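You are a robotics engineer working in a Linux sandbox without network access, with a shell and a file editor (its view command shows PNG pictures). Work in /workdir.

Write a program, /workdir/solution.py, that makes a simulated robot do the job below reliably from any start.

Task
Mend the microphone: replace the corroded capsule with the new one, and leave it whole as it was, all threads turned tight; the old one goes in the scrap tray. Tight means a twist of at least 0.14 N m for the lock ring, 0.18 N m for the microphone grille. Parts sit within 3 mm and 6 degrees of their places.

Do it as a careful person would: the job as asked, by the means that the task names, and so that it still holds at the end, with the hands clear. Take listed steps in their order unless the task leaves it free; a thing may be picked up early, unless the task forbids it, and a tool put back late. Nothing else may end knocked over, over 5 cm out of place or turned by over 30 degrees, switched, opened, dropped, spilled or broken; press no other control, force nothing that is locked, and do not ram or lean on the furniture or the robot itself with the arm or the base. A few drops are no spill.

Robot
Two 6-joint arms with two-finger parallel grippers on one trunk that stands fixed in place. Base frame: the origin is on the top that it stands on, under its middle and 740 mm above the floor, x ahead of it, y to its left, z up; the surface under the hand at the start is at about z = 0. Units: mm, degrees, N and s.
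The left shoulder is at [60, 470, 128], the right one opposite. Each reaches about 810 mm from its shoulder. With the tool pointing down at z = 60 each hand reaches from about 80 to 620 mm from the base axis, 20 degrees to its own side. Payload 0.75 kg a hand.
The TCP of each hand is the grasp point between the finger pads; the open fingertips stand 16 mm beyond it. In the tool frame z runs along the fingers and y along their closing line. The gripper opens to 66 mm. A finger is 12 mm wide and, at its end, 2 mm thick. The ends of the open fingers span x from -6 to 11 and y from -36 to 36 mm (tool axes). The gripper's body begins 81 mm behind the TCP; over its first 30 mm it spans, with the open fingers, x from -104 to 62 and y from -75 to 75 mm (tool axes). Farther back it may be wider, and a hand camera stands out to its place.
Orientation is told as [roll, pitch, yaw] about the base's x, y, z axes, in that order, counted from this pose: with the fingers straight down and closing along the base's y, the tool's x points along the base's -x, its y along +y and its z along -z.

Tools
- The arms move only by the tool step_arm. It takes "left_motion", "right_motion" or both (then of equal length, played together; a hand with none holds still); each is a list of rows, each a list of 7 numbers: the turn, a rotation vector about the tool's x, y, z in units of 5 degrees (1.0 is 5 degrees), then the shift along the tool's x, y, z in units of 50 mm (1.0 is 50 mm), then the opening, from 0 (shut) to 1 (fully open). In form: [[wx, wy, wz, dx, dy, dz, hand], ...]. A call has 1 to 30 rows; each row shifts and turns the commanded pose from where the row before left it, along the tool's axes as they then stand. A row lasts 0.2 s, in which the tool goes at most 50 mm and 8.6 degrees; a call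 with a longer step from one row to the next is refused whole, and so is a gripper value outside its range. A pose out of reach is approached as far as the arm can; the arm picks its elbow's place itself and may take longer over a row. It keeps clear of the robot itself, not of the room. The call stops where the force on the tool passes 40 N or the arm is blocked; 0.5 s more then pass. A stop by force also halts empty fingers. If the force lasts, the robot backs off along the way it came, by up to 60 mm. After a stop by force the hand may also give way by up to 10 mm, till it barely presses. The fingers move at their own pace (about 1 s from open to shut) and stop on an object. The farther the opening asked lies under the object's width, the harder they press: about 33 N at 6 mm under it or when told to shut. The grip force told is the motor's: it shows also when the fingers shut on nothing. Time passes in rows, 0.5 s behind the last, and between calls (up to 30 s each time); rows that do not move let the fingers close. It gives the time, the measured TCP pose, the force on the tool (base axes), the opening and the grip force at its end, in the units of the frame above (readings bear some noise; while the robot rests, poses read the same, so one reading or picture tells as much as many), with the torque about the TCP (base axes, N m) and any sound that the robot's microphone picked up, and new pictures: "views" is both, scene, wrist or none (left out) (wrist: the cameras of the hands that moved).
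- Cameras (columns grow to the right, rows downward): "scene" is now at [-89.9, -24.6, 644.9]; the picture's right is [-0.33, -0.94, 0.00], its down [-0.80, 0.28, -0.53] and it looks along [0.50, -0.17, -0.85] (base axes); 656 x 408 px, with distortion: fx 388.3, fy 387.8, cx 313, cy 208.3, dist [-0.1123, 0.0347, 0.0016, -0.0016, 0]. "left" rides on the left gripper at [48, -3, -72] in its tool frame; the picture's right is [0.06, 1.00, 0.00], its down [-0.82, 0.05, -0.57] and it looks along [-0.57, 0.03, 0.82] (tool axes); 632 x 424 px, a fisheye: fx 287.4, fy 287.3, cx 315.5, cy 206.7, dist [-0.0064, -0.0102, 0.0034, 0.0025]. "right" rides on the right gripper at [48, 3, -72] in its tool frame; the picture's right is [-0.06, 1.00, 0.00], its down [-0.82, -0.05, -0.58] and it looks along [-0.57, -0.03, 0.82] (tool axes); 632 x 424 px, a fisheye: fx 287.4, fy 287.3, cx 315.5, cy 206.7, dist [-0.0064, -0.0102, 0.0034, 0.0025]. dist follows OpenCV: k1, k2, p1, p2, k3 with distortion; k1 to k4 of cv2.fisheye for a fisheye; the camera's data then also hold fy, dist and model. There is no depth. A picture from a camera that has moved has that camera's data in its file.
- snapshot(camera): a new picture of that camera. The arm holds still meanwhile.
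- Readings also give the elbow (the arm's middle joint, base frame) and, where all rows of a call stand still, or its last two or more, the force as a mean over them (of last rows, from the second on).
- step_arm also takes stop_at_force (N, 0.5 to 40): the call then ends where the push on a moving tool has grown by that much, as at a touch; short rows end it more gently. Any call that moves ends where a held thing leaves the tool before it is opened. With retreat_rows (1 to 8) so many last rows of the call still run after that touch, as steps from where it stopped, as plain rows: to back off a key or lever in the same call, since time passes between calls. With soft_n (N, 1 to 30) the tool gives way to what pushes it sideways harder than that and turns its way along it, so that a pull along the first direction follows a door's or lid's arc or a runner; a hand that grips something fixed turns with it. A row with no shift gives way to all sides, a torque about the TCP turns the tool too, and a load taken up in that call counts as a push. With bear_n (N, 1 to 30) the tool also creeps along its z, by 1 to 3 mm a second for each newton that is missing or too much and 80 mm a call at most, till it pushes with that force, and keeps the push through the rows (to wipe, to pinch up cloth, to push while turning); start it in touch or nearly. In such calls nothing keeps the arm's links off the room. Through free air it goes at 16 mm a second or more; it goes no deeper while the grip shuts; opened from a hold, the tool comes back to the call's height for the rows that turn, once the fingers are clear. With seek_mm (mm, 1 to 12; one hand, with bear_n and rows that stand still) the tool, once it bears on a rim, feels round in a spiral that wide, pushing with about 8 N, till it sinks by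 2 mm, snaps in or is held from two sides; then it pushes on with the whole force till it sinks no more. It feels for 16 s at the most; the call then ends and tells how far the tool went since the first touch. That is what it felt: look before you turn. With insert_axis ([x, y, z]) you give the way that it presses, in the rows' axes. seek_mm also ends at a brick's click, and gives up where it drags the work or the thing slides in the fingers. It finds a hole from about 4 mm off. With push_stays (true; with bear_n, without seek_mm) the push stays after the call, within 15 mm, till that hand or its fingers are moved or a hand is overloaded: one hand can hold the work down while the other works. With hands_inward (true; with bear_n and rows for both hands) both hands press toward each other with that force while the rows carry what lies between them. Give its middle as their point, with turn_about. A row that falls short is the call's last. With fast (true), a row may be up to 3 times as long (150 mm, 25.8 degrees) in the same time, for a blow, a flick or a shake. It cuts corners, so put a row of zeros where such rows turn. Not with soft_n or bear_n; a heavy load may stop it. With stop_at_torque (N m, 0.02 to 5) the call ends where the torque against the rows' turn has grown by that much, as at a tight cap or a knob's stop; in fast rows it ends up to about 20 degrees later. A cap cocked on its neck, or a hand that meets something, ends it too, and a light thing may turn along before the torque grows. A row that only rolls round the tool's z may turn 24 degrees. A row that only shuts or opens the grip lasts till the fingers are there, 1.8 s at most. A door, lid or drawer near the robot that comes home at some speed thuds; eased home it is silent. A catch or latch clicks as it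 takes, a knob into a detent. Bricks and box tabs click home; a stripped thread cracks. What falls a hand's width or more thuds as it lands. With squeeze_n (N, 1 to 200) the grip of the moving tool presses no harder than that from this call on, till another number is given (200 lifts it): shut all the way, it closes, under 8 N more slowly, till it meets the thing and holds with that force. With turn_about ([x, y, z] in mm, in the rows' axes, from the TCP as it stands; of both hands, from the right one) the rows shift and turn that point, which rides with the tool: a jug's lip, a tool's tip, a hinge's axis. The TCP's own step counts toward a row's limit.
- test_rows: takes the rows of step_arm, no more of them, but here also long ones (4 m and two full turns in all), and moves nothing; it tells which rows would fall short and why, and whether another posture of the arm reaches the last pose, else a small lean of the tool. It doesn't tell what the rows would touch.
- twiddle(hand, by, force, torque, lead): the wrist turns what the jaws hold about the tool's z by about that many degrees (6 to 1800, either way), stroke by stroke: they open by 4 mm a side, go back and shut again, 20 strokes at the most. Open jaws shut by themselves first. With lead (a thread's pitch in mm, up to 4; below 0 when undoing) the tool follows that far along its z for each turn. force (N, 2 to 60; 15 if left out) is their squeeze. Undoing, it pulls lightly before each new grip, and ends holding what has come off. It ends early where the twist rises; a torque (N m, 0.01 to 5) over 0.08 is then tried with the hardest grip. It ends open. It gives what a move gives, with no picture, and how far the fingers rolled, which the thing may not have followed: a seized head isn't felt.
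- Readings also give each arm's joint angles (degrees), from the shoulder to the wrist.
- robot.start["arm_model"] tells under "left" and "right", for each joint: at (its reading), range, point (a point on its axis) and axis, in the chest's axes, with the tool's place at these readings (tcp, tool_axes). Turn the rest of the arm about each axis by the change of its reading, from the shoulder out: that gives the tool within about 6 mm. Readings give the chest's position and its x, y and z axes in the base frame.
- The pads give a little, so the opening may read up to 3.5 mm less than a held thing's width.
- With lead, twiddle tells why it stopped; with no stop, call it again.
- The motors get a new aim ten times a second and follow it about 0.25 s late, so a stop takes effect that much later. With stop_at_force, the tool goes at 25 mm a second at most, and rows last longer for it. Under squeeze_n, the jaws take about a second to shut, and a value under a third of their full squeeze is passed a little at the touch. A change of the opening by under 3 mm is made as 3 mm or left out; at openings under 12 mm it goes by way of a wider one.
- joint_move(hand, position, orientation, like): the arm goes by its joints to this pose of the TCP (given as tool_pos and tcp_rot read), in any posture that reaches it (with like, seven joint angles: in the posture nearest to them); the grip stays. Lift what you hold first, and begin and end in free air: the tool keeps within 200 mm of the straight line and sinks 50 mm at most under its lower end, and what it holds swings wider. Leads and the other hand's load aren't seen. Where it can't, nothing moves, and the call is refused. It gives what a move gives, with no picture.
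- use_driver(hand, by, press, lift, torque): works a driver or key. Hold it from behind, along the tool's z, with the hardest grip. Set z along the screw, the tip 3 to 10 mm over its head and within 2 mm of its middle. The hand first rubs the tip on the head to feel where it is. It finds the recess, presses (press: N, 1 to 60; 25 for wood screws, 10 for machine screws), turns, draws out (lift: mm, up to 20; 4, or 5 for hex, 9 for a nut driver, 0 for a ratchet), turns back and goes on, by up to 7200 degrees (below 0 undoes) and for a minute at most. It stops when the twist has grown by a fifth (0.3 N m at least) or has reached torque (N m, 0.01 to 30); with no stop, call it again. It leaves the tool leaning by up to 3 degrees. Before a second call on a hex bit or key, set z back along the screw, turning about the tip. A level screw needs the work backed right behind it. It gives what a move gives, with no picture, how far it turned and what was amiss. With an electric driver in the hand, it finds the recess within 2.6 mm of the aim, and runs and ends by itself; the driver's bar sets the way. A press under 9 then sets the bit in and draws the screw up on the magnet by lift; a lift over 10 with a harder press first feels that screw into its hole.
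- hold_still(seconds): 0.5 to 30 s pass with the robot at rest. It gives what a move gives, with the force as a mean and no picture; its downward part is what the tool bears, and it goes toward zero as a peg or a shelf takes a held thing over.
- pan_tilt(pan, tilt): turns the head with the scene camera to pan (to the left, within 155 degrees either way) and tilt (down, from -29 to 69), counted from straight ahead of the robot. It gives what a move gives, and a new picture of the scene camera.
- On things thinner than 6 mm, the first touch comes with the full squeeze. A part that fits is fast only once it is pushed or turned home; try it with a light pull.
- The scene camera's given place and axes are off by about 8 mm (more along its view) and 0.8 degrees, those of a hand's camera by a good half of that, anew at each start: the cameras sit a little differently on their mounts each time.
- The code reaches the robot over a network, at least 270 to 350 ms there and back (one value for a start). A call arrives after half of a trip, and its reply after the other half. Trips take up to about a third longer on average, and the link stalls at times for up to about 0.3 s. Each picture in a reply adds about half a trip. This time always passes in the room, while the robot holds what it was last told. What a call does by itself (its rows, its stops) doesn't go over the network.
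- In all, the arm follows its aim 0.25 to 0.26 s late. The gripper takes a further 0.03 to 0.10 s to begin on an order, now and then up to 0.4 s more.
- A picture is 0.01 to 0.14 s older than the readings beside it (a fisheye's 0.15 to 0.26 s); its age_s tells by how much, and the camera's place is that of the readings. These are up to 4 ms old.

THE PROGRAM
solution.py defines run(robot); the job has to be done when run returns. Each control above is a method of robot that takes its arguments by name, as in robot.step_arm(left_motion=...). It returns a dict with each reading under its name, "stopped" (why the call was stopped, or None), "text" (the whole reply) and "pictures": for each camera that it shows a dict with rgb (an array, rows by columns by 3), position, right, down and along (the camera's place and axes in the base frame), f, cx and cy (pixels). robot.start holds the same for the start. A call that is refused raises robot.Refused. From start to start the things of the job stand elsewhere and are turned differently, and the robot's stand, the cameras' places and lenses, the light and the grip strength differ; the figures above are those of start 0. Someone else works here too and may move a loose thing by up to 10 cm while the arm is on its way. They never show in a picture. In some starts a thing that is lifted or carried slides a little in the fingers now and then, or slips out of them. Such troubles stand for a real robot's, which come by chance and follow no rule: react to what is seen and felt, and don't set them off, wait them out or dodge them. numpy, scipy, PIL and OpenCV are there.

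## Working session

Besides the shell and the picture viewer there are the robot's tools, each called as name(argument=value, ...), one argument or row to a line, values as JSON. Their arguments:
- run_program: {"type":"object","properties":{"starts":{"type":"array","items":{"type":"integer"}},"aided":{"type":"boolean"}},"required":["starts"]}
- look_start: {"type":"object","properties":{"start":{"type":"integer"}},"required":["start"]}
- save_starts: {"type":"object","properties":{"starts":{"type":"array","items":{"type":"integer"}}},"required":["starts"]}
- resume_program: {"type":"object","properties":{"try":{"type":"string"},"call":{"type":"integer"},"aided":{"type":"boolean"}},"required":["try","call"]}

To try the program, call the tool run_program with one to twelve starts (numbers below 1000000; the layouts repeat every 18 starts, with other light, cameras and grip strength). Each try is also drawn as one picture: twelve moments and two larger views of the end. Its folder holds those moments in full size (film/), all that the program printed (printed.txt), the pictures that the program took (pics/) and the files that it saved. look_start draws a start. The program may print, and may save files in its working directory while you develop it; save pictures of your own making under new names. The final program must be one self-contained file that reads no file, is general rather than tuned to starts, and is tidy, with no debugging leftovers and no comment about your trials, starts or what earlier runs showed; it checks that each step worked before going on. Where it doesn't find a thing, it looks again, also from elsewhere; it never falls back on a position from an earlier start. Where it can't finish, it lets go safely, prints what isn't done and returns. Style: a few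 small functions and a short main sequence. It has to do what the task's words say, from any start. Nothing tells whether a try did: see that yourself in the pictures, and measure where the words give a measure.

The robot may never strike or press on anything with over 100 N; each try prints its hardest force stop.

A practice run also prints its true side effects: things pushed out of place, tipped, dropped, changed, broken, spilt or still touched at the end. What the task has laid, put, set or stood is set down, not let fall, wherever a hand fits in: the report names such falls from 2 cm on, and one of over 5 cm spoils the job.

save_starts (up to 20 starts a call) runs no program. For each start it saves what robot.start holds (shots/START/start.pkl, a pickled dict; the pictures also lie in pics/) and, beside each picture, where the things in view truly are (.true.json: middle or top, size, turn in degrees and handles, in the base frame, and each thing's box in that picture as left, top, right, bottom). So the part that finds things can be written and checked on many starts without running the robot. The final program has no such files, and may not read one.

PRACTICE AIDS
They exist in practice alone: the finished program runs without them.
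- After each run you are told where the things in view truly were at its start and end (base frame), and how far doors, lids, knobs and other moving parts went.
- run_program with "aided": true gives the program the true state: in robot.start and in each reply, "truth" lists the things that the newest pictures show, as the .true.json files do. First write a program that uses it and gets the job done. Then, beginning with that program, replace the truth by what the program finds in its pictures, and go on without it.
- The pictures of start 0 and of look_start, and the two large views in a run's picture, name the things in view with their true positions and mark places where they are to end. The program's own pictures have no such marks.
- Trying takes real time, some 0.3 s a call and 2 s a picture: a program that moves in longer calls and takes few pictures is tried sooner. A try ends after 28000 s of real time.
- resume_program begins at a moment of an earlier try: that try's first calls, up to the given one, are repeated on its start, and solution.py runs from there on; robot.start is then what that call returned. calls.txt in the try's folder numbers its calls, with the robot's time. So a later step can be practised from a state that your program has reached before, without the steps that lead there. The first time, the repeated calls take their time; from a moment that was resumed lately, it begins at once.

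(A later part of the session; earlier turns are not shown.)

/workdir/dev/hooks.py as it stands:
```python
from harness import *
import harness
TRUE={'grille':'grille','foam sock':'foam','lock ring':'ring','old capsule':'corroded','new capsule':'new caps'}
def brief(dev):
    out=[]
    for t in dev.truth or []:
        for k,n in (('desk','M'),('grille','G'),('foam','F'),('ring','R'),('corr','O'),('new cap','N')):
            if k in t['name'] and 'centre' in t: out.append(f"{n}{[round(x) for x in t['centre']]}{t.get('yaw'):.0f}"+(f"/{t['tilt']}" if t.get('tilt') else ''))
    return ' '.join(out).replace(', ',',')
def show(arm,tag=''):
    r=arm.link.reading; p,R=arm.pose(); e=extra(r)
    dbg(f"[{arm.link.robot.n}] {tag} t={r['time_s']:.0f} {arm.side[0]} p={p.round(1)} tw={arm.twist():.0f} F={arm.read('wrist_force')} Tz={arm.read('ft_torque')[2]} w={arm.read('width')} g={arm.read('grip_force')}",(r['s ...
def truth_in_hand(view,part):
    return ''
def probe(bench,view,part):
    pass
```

```bash
cd /workdir; ls; wc -l src/*.py dev/live.py dev/hooks.py; cat src/a_geometry.py src/b_arms.py
```

```text
dev
pics
runs
shots
solution.py
src
start0
  108 src/a_geometry.py
  207 src/b_arms.py
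  110 src/c_calibration.py
  192 src/d_vision.py
  167 src/e_bench.py
  275 src/f_job.py
   24 dev/live.py
   16 dev/hooks.py
 1099 total
import cv2
import numpy as np
from scipy.optimize import least_squares
from scipy.spatial import cKDTree
from scipy.spatial.transform import Rotation

UP = np.array([0.0, 0.0, 1.0])
JOINTS = [0, 1, 3, 4, 5, 6]
FINGERTIPS = np.array([[8.7, -32.6, 15.8], [8.7, 33.4, 15.8]])
SAFE, HOVER = 205.0, 66.0
LIGHT = 8
PLAY = np.array([0.08, 0.55, 0.42, 0.12, 0.2, 0.1])


# ---------------------------------------------------------------- geometry

def turn(vector):
    return Rotation.from_rotvec(vector, degrees=True).as_matrix()


def turn_of(matrix):
    return Rotation.from_matrix(matrix).as_rotvec(degrees=True)


def unit(v):
    return v / np.linalg.norm(v, axis=-1, keepdims=True)


def wrapped(angle):
    return (angle + 180) % 360 - 180


def apart(a, b):
    """Distance as seen from above."""
    return np.linalg.norm((a - b)[..., :2], axis=-1)


def level(p, z):
    return np.array([p[0], p[1], z], float)


def pointing(yaw, lean=0.0, sway=0.0):
    """Tool axes: fingers down, camera facing yaw, then leant ahead and swayed sideways."""
    return turn(UP * yaw) @ np.diag([-1.0, 1.0, -1.0]) @ turn([0, -lean, 0]) @ turn([sway, 0, 0])


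def blur(image, sigma):
    return cv2.GaussianBlur(image, (0, 0), sigma)


class View:
    """A picture with its lens and the camera's place."""

    def __init__(self, picture):
        self.lens = picture
        self.rgb = np.asarray(picture["rgb"])
        self.place = np.array(picture["position"], float)
        self.axes = Rotation.from_matrix(np.array([picture[k] for k in ("right", "down", "along")]).T).as_matrix()
        self.focal = np.array([picture["f"], picture.get("fy", picture["f"])])
        self.centre = np.array([picture["cx"], picture["cy"]])
        self.dist = np.array(picture.get("dist", np.zeros(5)), float)
        self.fisheye = picture.get("model") == "fisheye"

    def pixels(self, points):
        """Where points of the base frame show; far outside the picture if they don't."""
        x, y, z = np.moveaxis((points - self.place) @ self.axes, -1, 0)
        k, r = self.dist, np.hypot(x, y) + 1e-9
        t = np.arctan2(r, z)
        if self.fisheye:
            s = t * np.polyval([*k[3::-1], 1], t * t) / r
            uv = np.stack([x * s, y * s], -1)
        else:
            x, y = x / np.maximum(z, 1), y / np.maximum(z, 1)
            q = x * x + y * y
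            s = np.polyval([k[4], k[1], k[0], 1], q)
            uv = np.stack([x * s + 2 * k[2] * x * y + k[3] * (q + 2 * x * x),
                           y * s + 2 * k[3] * x * y + k[2] * (q + 2 * y * y)], -1)
        return np.where((t < 1.08)[..., None], uv * self.focal + self.centre, -1e3)

    def rays(self, pixels):
        d = (np.atleast_2d(pixels) - self.centre) / self.focal
        if self.fisheye:
            r = t = np.linalg.norm(d, axis=1) + 1e-9
            for _ in range(6):
                t = r / np.polyval([*self.dist[3::-1], 1], t * t)
            local = np.c_[d * (np.sin(t) / r)[:, None], np.cos(t)]
        else:
            d = cv2.undistortPoints(d[:, None], np.eye(3), self.dist)[:, 0]
            local = unit(np.c_[d, np.ones(len(d))])
        return local @ self.axes.T

    def on_level(self, pixels, z):
        rays = self.rays(pixels)
        return self.place + rays * ((z - self.place[2]) / rays[:, 2])[:, None]

    def in_hand(self, points):
        return self.tool[0] + points @ self.tool[1].T

    def sample(self, image, points):
        uv = self.pixels(points).astype(np.float32)
        return cv2.remap(image, uv[..., 0], uv[..., 1], cv2.INTER_LINEAR)


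def level_grid(x0, x1, y0, y1, z, step=1.0):
    x, y = np.meshgrid(np.arange(x0, x1, step), np.arange(y0, y1, step), indexing="ij")
    return np.dstack([x, y, np.full(x.shape, float(z))])


# ---------------------------------------------------------------- arms

class Setback(Exception):
    """A step went wrong; it may be tried again after a new look."""


class Arm:
    """One arm. Poses are true ones: the readings corrected by what calibrate() finds."""

    def __init__(self, link, side):
        self.link, self.side, self.sign = link, side, 1 if side == "left" else -1
        start = link.reading
        model = start["arm_model"][side]
        chest = np.array(start["chest position"])
        self.at = np.array(model["at"])[JOINTS]
        self.limits = np.array(model["range"])[JOINTS]
        self.points = np.array(model["point"])[JOINTS] + chest
        self.hinges = unit(np.array(model["axis"])[JOINTS])
        self.home = np.array(model["tcp"]) + chest, Rotation.from_matrix(np.array(model["tool_axes"]).T).as_matrix()
        self.offsets = np.zeros(6)
        view, (p, axes) = View(start["pictures"][side]), self.read_pose()
        self.mount = axes.T @ (view.place - p), axes.T @ view.axes
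        self.aim = p, axes
        self.sag = self.lag = np.zeros(6)
        self.opening = 1.0

    def read(self, name):
        return np.array(self.link.reading[f"{self.side}_{name}"])

    def read_pose(self):
        return self.read("tool_pos"), Rotation.from_euler("xyz", self.read("tcp_rot"), degrees=True).as_matrix() @ pointing(0)

    def forward(self, q, with_slopes=False):
        axes, shift, points, hinges = np.eye(3), np.zeros(3), [], []
        for point, hinge, step in zip(self.points, self.hinges, turn(self.hinges * (q - self.at)[:, None])):
            points.append(axes @ point + shift)
            hinges.append(axes @ hinge)
            shift, axes = shift + axes @ (point - step @ point), axes @ step
        p, axes = axes @ self.home[0] + shift, axes @ self.home[1]
        if with_slopes:
            return p, axes, np.c_[np.radians(np.cross(hinges, p - np.array(points))), hinges].T
        return p, axes

    def inverse(self, p, axes, q):
        """Joint angles near q for a pose, or None if it is out of reach."""
        for _ in range(60):
            at, facing, slopes = self.forward(q, True)
            miss = np.r_[p - at, turn_of(axes @ facing.T)]
            if abs(miss).max() < 0.01:
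                return q
            step = np.linalg.solve(slopes.T @ slopes + 1e-4 * np.eye(6), slopes.T @ miss)
            q = q + step * min(1, 15 / abs(step).max())
        return None

    def joints(self):
        rough = self.read("joint angles")[JOINTS]
        fine = self.inverse(*self.read_pose(), rough)
        return rough if fine is None else fine

    def pose(self):
        return self.forward(self.joints() + self.offsets)

    def place_camera(self, view):
        p, axes = self.forward(view.joints + self.offsets)
        view.place, view.axes = p + axes @ self.mount[0], axes @ self.mount[1]
        view.tool = p, axes
        return view

    def view(self, reply):
        view = View(reply["pictures"][self.side])
        view.arm, view.joints = self, self.joints()
        return self.place_camera(view)

    def look(self):
        return self.view(self.play([[0.0] * 6 + [self.opening]], views="wrist"))

    def play(self, rows, **options):
        for first in range(0, len(rows), 30):
            reply = self.link.call("step_arm", **{self.side + "_motion": rows[first:first + 30]}, **options)
            if reply["stopped"]:
                self.aim = self.read_pose()
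                break
        self.opening = rows[-1][6]
        return reply

    def solve(self, p, axes, bend=22):
        """Joint angles for a pose, within the joints' ranges and with the elbow up and bent, or None."""
        bearing = self.bearing(p)
        twist = wrapped(np.degrees(np.arctan2(-axes[0, 1], axes[1, 1])) - bearing)
        q = self.inverse(p, axes, np.array([-self.sign * bearing, 10, 65, 0, 105, self.sign * twist]))
        if q is not None:
            q = wrapped(q - self.offsets)
            if (q > self.limits[:, 0] + [6, 6, bend, 6, 120, 3]).all() and (q < self.limits[:, 1] - 3).all():
                return q
        return None

    def bearing(self, p):
        """The direction from the shoulder to a point, as a yaw."""
        return np.degrees(np.arctan2(*(p - self.points[0])[1::-1]))

    def twist(self):
        """How far the hand is turned from the middle of its roll, anticlockwise from above."""
        return self.sign * self.joints()[5]

    def down(self, p, twist=None):
        return pointing(self.bearing(p) + (self.twist() if twist is None else twist) + self.sign * self.offsets[5])

    def rows_to(self, goal, pace=40.0):
        """Rows that take the commanded pose along a straight line to the pose of some joint angles."""
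        (start, facing), end = self.aim, self.forward(goal)[0]
        now = self.joints()
        count = int(max(np.linalg.norm(end - start) / pace, 1))
        while True:
            lead = turn_of(facing @ self.forward(now)[1].T)
            way = [turn(lead * (1 - t)) @ self.forward(now + t * (goal - now))[1] for t in np.linspace(0, 1, count + 1)]
            turns = np.array([turn_of(a.T @ b) for a, b in zip(way, way[1:])])
            excess = max(np.linalg.norm(turns, axis=1).max() / 8, np.linalg.norm(end - start) / count / pace)
            if excess <= 1:
                break
            count = int(count * excess) + 1
        self.aim = end, way[-1]
        return [[*(step / 5).tolist(), *(axes.T @ (end - start) / count / 50).tolist(), self.opening] for step, axes in zip(turns, way)]

    def move(self, p, axes, pace=40.0, goal=None):
        """One straight move that allows for the joints' friction and sag; gives how far it fell short."""
        now = self.joints()
        if goal is None:
            goal = self.inverse(p, axes, now + self.offsets)
            if goal is None:
                raise Setback("a place is out of reach")
            goal = goal - self.offsets
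        if self.play(self.rows_to(goal + self.sag + PLAY * np.clip((goal - now) / 0.15, -1, 1), pace))["stopped"]:
            raise Setback("a move was stopped: " + self.link.reading["stopped"])
        self.lag = goal - self.joints()
        return self.pose()[0] - p

    def learn_sag(self):
        self.sag = np.clip(self.sag + 0.7 * self.lag, -3, 3)

    def settle(self, p, axes, within=0.7, tries=6):
        """Close in on a pose, in free air."""
        for _ in range(tries):
            at, facing = self.pose()
            if apart(at, p) < within and abs(at[2] - p[2]) < within + 1.5 and np.linalg.norm(turn_of(facing @ axes.T)) < within + 0.2:
                return
            self.move(p, axes, 25.0)
            self.learn_sag()

    def descend(self, p, axes, step=12.0):
        """Go straight down in short steps; False as soon as something holds the hand up."""
        top = self.pose()[0][2]
        for z in np.linspace(top, p[2], int(abs(top - p[2]) / step) + 2)[1:]:
            short = self.move(level(p, z), axes, 8.0)[2]
            if short > 8 or short > 2.5 and self.read("wrist_force")[2] > 9:
                return False
            self.learn_sag()
        return True

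    def rise(self, z, step=200.0):
        p, axes = self.pose()
        if p[2] < z - 3:
            for height in np.linspace(p[2], z, int((z - p[2]) / step) + 2)[1:]:
                self.move(level(p, height), axes, min(step, 25.0))
                self.learn_sag()

    def travel(self, p, axes):
        """Go to a pose by way of a height that clears everything."""
        over = level(p, max(p[2], SAFE))
        goal = self.solve(over, axes)
        if goal is None:
            raise Setback("a place is out of reach")
        if apart(self.pose()[0], p) > 25 or abs(goal - self.joints()).max() > 30:
            self.rise(SAFE)
            self.move(over, axes, goal=goal)
            self.learn_sag()
        if np.linalg.norm(self.pose()[0] - p) > 6:
            self.move(p, axes, 25.0)
            self.learn_sag()

    def roll(self, angle, rise=0.0, step=22.0, **options):
        """Turn the hand anticlockwise, as seen from above, about its own axis."""
        count = int(abs(angle) / step) + 1
        p, axes = self.aim
        self.aim = p - axes[:, 2] * rise, axes @ turn([0, 0, -angle])
        return self.play([[0.0, 0.0, -angle / count / 5, 0.0, 0.0, -rise / count / 50, self.opening]] * count, **options)

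    def grip(self, width, **options):
        self.play([[0.0] * 6 + [float(np.clip(width / 66, 0, 1))]], **options)
        return self.width()

    def width(self):
        return float(self.read("width"))


class Link:
    """The robot, with its newest readings kept."""

    def __init__(self, robot):
        self.robot, self.reading = robot, robot.start

    def call(self, name, **arguments):
        reply = getattr(self.robot, name)(**arguments)
        if "left_tool_pos" in reply:
            self.reading = reply
        return reply
```

```bash
cd /workdir; cat src/c_calibration.py src/d_vision.py
```

```text
# ---------------------------------------------------------------- calibration on the bench's grain

def tints(view):
    """Log red over green, log green over blue and log brightness of each pixel."""
    logs = np.log(blur(view.rgb.astype(np.float32), 0.8) + 4)
    return np.dstack([logs[..., 0] - logs[..., 1], logs[..., 1] - logs[..., 2], logs.mean(2)])


def wood_tint(tint):
    a, b, light = np.moveaxis(tint, -1, 0)
    return np.median(tint[(a > 0.05) & (a < 0.5) & (b > 0.25) & (b < 0.95) & (light > 3.7)], axis=0)


def grain_marks(view):
    """Marks in the wood's grain as seen from above: places, descriptors and directions."""
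    tint = tints(view)
    off = tint - wood_tint(tint)
    wood = ((abs(off[..., 0]) < 0.09) & (abs(off[..., 1]) < 0.16) & (off[..., 2] > -0.7)).astype(np.uint8)
    wood = cv2.erode(cv2.morphologyEx(wood, cv2.MORPH_OPEN, np.ones((7, 7))), np.ones((5, 5)))
    grid = level_grid(-60, 450, -380, 380, 0)
    light, mask = cv2.split(view.sample(np.dstack([np.log(view.rgb.sum(2) + 10.0), wood]).astype(np.float32), grid))
    mask = ((mask > 0.99) & (unit(view.place - grid)[..., 2] > 0.4)).astype(np.float32)

    def mean(image, sigma):
        return blur(image * mask, sigma) / (blur(mask, sigma) + 1e-6)

    grain = (mean(light, 1) - mean(light, 4)) * mask
    grain = np.clip(128 + 45 * grain / (np.sqrt(mean(grain ** 2, 12)) + 1e-3), 15, 240).astype(np.uint8)
    finder = cv2.SIFT_create(2500, contrastThreshold=0.02, edgeThreshold=20)
    marks, looks = finder.detectAndCompute(grain, cv2.erode(mask.astype(np.uint8), np.ones((7, 7))))
    places = np.array([[m.pt[1], m.pt[0], 0] for m in marks]).reshape(-1, 3) + grid[0, 0]
    return places, looks, np.array([m.angle for m in marks])


def shared_marks(first, second):
    """Places of the marks that two views have in common."""
    (a, a_looks, a_angles), (b, b_looks, b_angles) = first, second
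    none = np.zeros((0, 3)), np.zeros((0, 3))
    if min(len(a), len(b)) < 50:
        return none
    gap = (a_looks ** 2).sum(1)[:, None] + (b_looks ** 2).sum(1) - 2 * a_looks @ b_looks.T
    near = cKDTree(a).sparse_distance_matrix(cKDTree(b), 65, output_type="ndarray")
    near = near[abs((a_angles[near["i"]] - b_angles[near["j"]] + 180) % 360 - 180) < 30]
    cost = np.full(gap.shape, 1e9, np.float32)
    cost[near["i"], near["j"]] = gap[near["i"], near["j"]]
    best, two = cost.argmin(1), np.partition(cost, 1, axis=1)
    clear = (two[:, 0] < 0.64 * two[:, 1]) & (two[:, 1] < 1e9)
    a, b = a[clear], b[best[clear]]
    if len(a) < 25:
        return none
    agree = cv2.findHomography(a[:, :2].copy(), b[:, :2].copy(), cv2.RANSAC, 2.0, maxIters=4000)[1].ravel() > 0
    return (a[agree], b[agree]) if agree.sum() >= 20 else none


def fingertip_corners(views):
    """Pixels of the two open fingertips' near corners, which stay put while all else changes."""
    light = np.percentile([v.rgb.max(2) for v in views], 70, axis=0).astype(np.float32)
    light = cv2.resize(light, None, fx=4, fy=4, interpolation=cv2.INTER_CUBIC)
    corners = []
    for side, guess in zip((-1, 1), views[0].pixels(views[0].in_hand(FINGERTIPS))):
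        left, top = np.maximum(4 * (guess - 75), 0).astype(int)
        patch = light[top:top + 600, left:left + 600]
        dark = patch < np.mean(np.percentile(patch, [3, 55]))
        outline = max(cv2.findContours(dark.astype(np.uint8), cv2.RETR_EXTERNAL, cv2.CHAIN_APPROX_NONE)[0], key=cv2.contourArea)
        outline = (outline[:, 0] + [left, top] + 0.5) / 4 - 0.5
        tip = outline[np.argmin(outline @ [0.6 * side, 1])]
        reach, inner = np.linalg.norm(outline - tip, axis=1), (outline - tip) @ [side, -0.6] < 0
        lines = [cv2.fitLine(outline[part].astype(np.float32), cv2.DIST_HUBER, 0, 0.01, 0.01).ravel()
                 for part in (inner & (reach > 3) & (reach < 17), ~inner & (reach > 6) & (reach < 35))]
        along = np.linalg.solve(np.c_[lines[0][:2], -lines[1][:2]], lines[1][2:] - lines[0][2:])[0]
        corners.append(lines[0][2:] + along * lines[0][:2])
    return np.array(corners)


def calibrate(arms, views):
    """Find each arm's joint offsets and camera mount from how the grain lines up between views."""
    marks = [grain_marks(v) for v in views]
    pairs = []
    for i in range(len(views)):
        for j in range(i):
            a, b = shared_marks(marks[i], marks[j])
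            keep = np.linspace(0, len(a) - 1, min(len(a), 50)).astype(int)
            pairs += [(i, j, *(unit(x - views[n].place) @ views[n].axes for n, x in ((i, a[k]), (j, b[k])))) for k in keep]
    first, second, first_rays, second_rays = map(np.array, zip(*pairs))
    own = [[v for v in views if v.arm is arm] for arm in arms]
    tips = [(vs[0], fingertip_corners(vs)) for vs in own]
    mounts = [arm.mount for arm in arms]
    spread = np.tile([1.0, 0.5, 0.5, 2.5, 1.0, 2.5, 4, 4, 4, 0.4, 0.4, 0.4], len(arms))

    def apply(x):
        for arm, (place, axes), part in zip(arms, mounts, x.reshape(-1, 12)):
            arm.offsets, arm.mount = part[:6], (place + part[6:9], turn(part[9:]) @ axes)
        for view in views:
            view.arm.place_camera(view)

    def misses(x):
        apply(x)
        places, axes = np.array([v.place for v in views]), np.array([v.axes for v in views])
        sights = [(places[n], np.einsum("kij,kj->ki", axes[n], rays)) for n, rays in ((first, first_rays), (second, second_rays))]
        out = []
        for (eye, ray), (other_eye, other_ray) in (sights, sights[::-1]):
            out.append(unit(eye - ray * (eye[:, 2] / ray[:, 2])[:, None] - other_eye) - other_ray)
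        return np.r_[200 * np.ravel(out), np.ravel([v.pixels(v.in_hand(FINGERTIPS)) - seen for v, seen in tips]), x / spread]

    x = np.zeros(len(spread))
    for scale in (3.0, 0.5):
        x = least_squares(misses, x, loss="cauchy", f_scale=scale, x_scale=spread, max_nfev=25).x
    return np.median(abs(misses(x)[:-len(x)])), len(pairs)


# ---------------------------------------------------------------- finding things

WOOD, MAT, GREY, BRASS, ORANGE, RED, DARK, UNSEEN = range(8)
TINTS = np.array([(0, 0), (-0.41, -0.17), (-0.19, -0.33), (0.02, 0.7), (0.37, 0.26), (0.62, -0.27)], np.float32)
BENCH = level_grid(0, 400, -400, 400, 0, 4.0)
FOOT = [([(62, 2), (62, 10)], GREY)]


def colours(view):
    """Each pixel's colour class, judged against the bench's wood."""
    if not hasattr(view, "classes"):
        off = tints(view) - view.arm.wood
        view.classes = np.argmin([((off[..., :2] - tint) ** 2).sum(2) for tint in TINTS], axis=0).astype(np.uint8)
        view.classes[(view.classes == GREY) & (off[..., 2] < -0.9) | (view.classes < GREY) & (off[..., 2] < -1.45)] = DARK
    return view.classes


def colours_at(view, points):
    uv = view.pixels(points).astype(np.float32)
    return cv2.remap(colours(view), uv[..., 0], uv[..., 1], cv2.INTER_NEAREST, borderValue=UNSEEN)


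def share(views, colour, z):
    """For each cell of the bench at a height, the share of the views that show a colour there."""
    seen = np.array([colours_at(view, BENCH + UP * z) for view in views])
    return ((seen == colour).sum(0) / ((seen < DARK).sum(0) + 0.1 * len(views))).astype(np.float32)


def disc_mean(image, radius):
    size = 2 * round(radius / 4) + 1
    disc = cv2.getStructuringElement(cv2.MORPH_ELLIPSE, (size, size)).astype(np.float32)
    return cv2.filter2D(image, -1, disc / disc.sum())


def blobs(views, colour, radius, z, count=1):
    """The places where a patch of a colour and size stands out most, with how well it does."""
    image = share(views, colour, z)
    score = 2 * disc_mean(image, radius) - disc_mean(image, 1.4 * radius + 4) - disc_mean(image, 2 * radius + 4)
    score[(apart(BENCH, 0) < 75) | (apart(abs(BENCH), np.array([60, 470, 0])) < 170)] = -9
    found = []
    for _ in range(count):
        cell = np.unravel_index(score.argmax(), score.shape)
        found.append((BENCH[cell].copy(), score[cell]))
        score[apart(BENCH, BENCH[cell]) < 2 * radius] = -9
    return found


def frame_of(axis):
    side = unit(np.cross(axis, UP if abs(axis[2]) < 0.7 else [1.0, 0, 0]))
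    return np.c_[side, np.cross(axis, side), axis]


def circle(radius, z, count):
    angles = np.linspace(0, 2 * np.pi, count, endpoint=False)
    return np.c_[radius * np.cos(angles), radius * np.sin(angles), np.full(count, z)]


def skin_of(profile):
    """Patches of a round thing's surface: their places, normals as long as their areas, and colours."""
    places, normals, paints = [], [], []
    for (r0, z0, _), (r1, z1, colour) in zip([(0, 0, None)] + profile, profile):
        count = int(np.hypot(r1 - r0, z1 - z0) / 4) + 1 if colour is not None else 0
        for t in (np.arange(count) + 0.5) / count:
            radius = r0 + t * (r1 - r0)
            places.append(circle(radius, z0 + t * (z1 - z0), 20))
            normals.append(circle(z1 - z0, r0 - r1, 20) * radius / count)
            paints += [colour] * 20
    return np.vstack(places), np.vstack(normals), np.array(paints)


def likeness(views, skin, feet, axis):
    """How well the colours in the views agree with a thing at each of some places, 1 at best."""
    places, normals, paints = skin
    axes, total, area = frame_of(axis), 0.0, 0.0
    for view in views:
        weight = normals @ axes.T @ unit(view.place - feet[0])
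        front = weight > 0
        seen = colours_at(view, feet[:, None] + places[front] @ axes.T)
        agree = np.where(seen == paints[front], 1.0, np.where(seen < DARK, -0.3, 0.0))
        total, area = total + agree @ weight[front], area + np.linalg.norm(normals, axis=1).sum() / 4
    return total / area


def variants(middle, axis):
    return [(middle, turn(UP * angle) @ axis) for angle in ((0,) if axis[2] else (0, -8, 8, -16, 16))]


def best_pose(views, part, poses, reach, step):
    """The likeliest of some (middle, axis) poses, each shifted about on a grid: likeness, middle and axis."""
    shifts, tried = level_grid(-reach, reach + 0.1, -reach, reach + 0.1, 0, step).reshape(-1, 3), []
    for middle, axis in poses:
        score = likeness(views, part.skin, middle + shifts - axis * part.height / 2, axis)
        tried.append((score.max(), middle + shifts[score.argmax()], axis))
    return max(tried, key=lambda entry: entry[0])


def rest_pose(views, part, near, floors):
    """How a part rests near a place, standing or lying on one of some floors: likeness, foot and axis."""
    found = []
    for axes, rise, favour in (([UP], part.height / 2, 0.05), ([-UP], part.height / 2, 0), (circle(1, 0, 12), part.radius - 1, 0)):
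        poses = [(level(near, floor + rise), axis) for axis in axes for floor in floors]
        _, middle, axis = best_pose(views, part, poses, 15, 3)
        score, middle, axis = best_pose(views, part, variants(middle, axis), 3, 1)
        found.append((score + favour, middle - axis * part.height / 2, axis))
    return max(found, key=lambda entry: entry[0])


def outline(view, shape, foot, axes):
    """A round thing's outline: points in the thing's own axes, their pixels and outward normals."""
    skin = np.vstack([circle(r, z, 90) for r, z, *_ in shape])
    pixels = view.pixels(foot + skin @ axes.T)
    ring = cv2.convexHull(pixels.astype(np.float32), returnPoints=False).ravel()
    ring = np.r_[ring, ring[0]]
    way = np.r_[0, np.cumsum(np.linalg.norm(np.diff(pixels[ring], axis=0), axis=1))]
    stations = np.linspace(0, way[-1], 120, endpoint=False)
    points = np.array([np.interp(stations, way, skin[ring, k]) for k in range(3)]).T
    pixels = view.pixels(foot + points @ axes.T)
    ahead = np.roll(pixels, -1, 0) - np.roll(pixels, 1, 0) + 1e-9
    return points, pixels, unit(ahead[:, ::-1] * [1, -1])


def edge_offsets(view, colour, pixels, normals, reach):
    """How far along each normal the edge of a colour (or any edge) lies, and whether one shows there."""
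    steps = np.arange(-reach - 3, reach + 3.1, 0.5)
    uv = (pixels[:, None] + steps[:, None] * normals[:, None]).astype(np.float32)
    rgb, inside = (cv2.remap(x.astype(np.float32), uv[..., 0], uv[..., 1], cv2.INTER_LINEAR)
                   for x in (view.rgb, np.isin(colours(view), [GREY, DARK] if colour == GREY else colour)))
    slope = np.linalg.norm(rgb[:, 8:-4] - rgb[:, 4:-8], axis=2)
    change = 1 if colour is None else np.clip(inside[:, :-12] - inside[:, 12:], 0, 1)
    score = slope * change * ((uv > 0) & (uv < view.rgb.shape[1::-1])).all((1, 2))[:, None]
    best = score.argmax(1)
    weight = np.clip(slope - 0.6 * slope[np.arange(len(best)), best][:, None], 0, None)
    weight = weight * (abs(np.arange(slope.shape[1]) - best[:, None]) <= 3)
    return weight @ steps[6:-6] / (weight.sum(1) + 1e-9), score.max(1) > 12


def fit_round(view, marks, foot, axis=UP, ways=np.eye(6)[:2], reaches=(10, 5, 3, 2)):
    """Shift and tip a round thing in some ways till its marks, each a shape and a colour, meet the edges seen."""
    axes = frame_of(axis)

    def moved(x):
        step = x @ ways
        return foot + step[:3], turn(step[3:]) @ axes

    for reach in reaches:
        edges = []
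        for shape, colour in marks:
            points, pixels, normals = outline(view, shape, foot, axes)
            offsets, found = edge_offsets(view, colour, pixels, normals, reach)
            edges.append(np.c_[points, pixels + normals * offsets[:, None], normals][found])
        points, seen, normals = np.split(np.vstack(edges), [3, 5], axis=1)

        def misses(x):
            at, facing = moved(x)
            return np.r_[((view.pixels(at + points @ facing.T) - seen) * normals).sum(1), 0.05 * x]

        fit = least_squares(misses, np.zeros(len(ways)), loss="cauchy", f_scale=reach / 4)
        foot, axes = moved(fit.x)
    return (abs(fit.fun[:-len(ways)]) < 1).sum() / (120 * len(marks)), foot, axes[:, 2]


class Part:
    """A round part: its profile from foot to top, the marks to measure it by, and how it is held."""

    def __init__(self, name, colour, profile, marks, hold, width, squeeze, seat, pitch=0.0, twist=0.0, flat=0):
        self.name, self.skin, self.marks = name, skin_of(profile), marks or [(profile, colour)]
        self.radius, self.height = max(r for r, *_ in profile), profile[-1][1]
        self.colour = colour
        self.hold, self.width, self.squeeze, self.seat = hold, width, squeeze, seat
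        self.pitch, self.twist, self.flat = pitch, twist, flat
        self.foot, self.axis, self.mounted, self.known = None, UP, True, False
        self.holder = self.held = None

    def middle(self):
        return self.foot + self.axis * self.height / 2


def capsule(name, colour):
    profile = [(7, 0, DARK), (13, 11, DARK), (13, 14, colour), (11, 36, colour), (9, 36.5, colour), (0, 36.5, GREY)]
    return Part(name, colour, profile, [([(9, 36.5)], GREY)], hold=37, width=20.8, squeeze=20, seat=109)


def make_parts():
    dome = [(24, 0), (26.3, 12), (26.3, 45), (24.4, 58), (20, 64), (9, 67), (0, 68)]
    grille = Part("grille", GREY, [(r, z, GREY) for r, z in dome], None, hold=34, width=49.7, squeeze=20, seat=100, pitch=1.5, twist=0.18, flat=30)
    foam = Part("foam sock", ORANGE, [(18.1, 0, ORANGE), (18.1, 21.5, ORANGE), (14.1, 29.5, ORANGE), (0, 29.5, ORANGE)], None,
                hold=25, width=34.3, squeeze=3, seat=126)
    ring = Part("lock ring", GREY, [(14, 0, None), (19, 0, GREY), (19, 15, GREY), (11.8, 15, GREY)], [([(18.7, 15)], None), ([(11.8, 15)], None)],
                hold=19, width=35.2, squeeze=25, seat=111.5, pitch=1.0, twist=0.14, flat=45)
    return grille, foam, ring, capsule("old capsule", ORANGE), capsule("new capsule", BRASS)
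```

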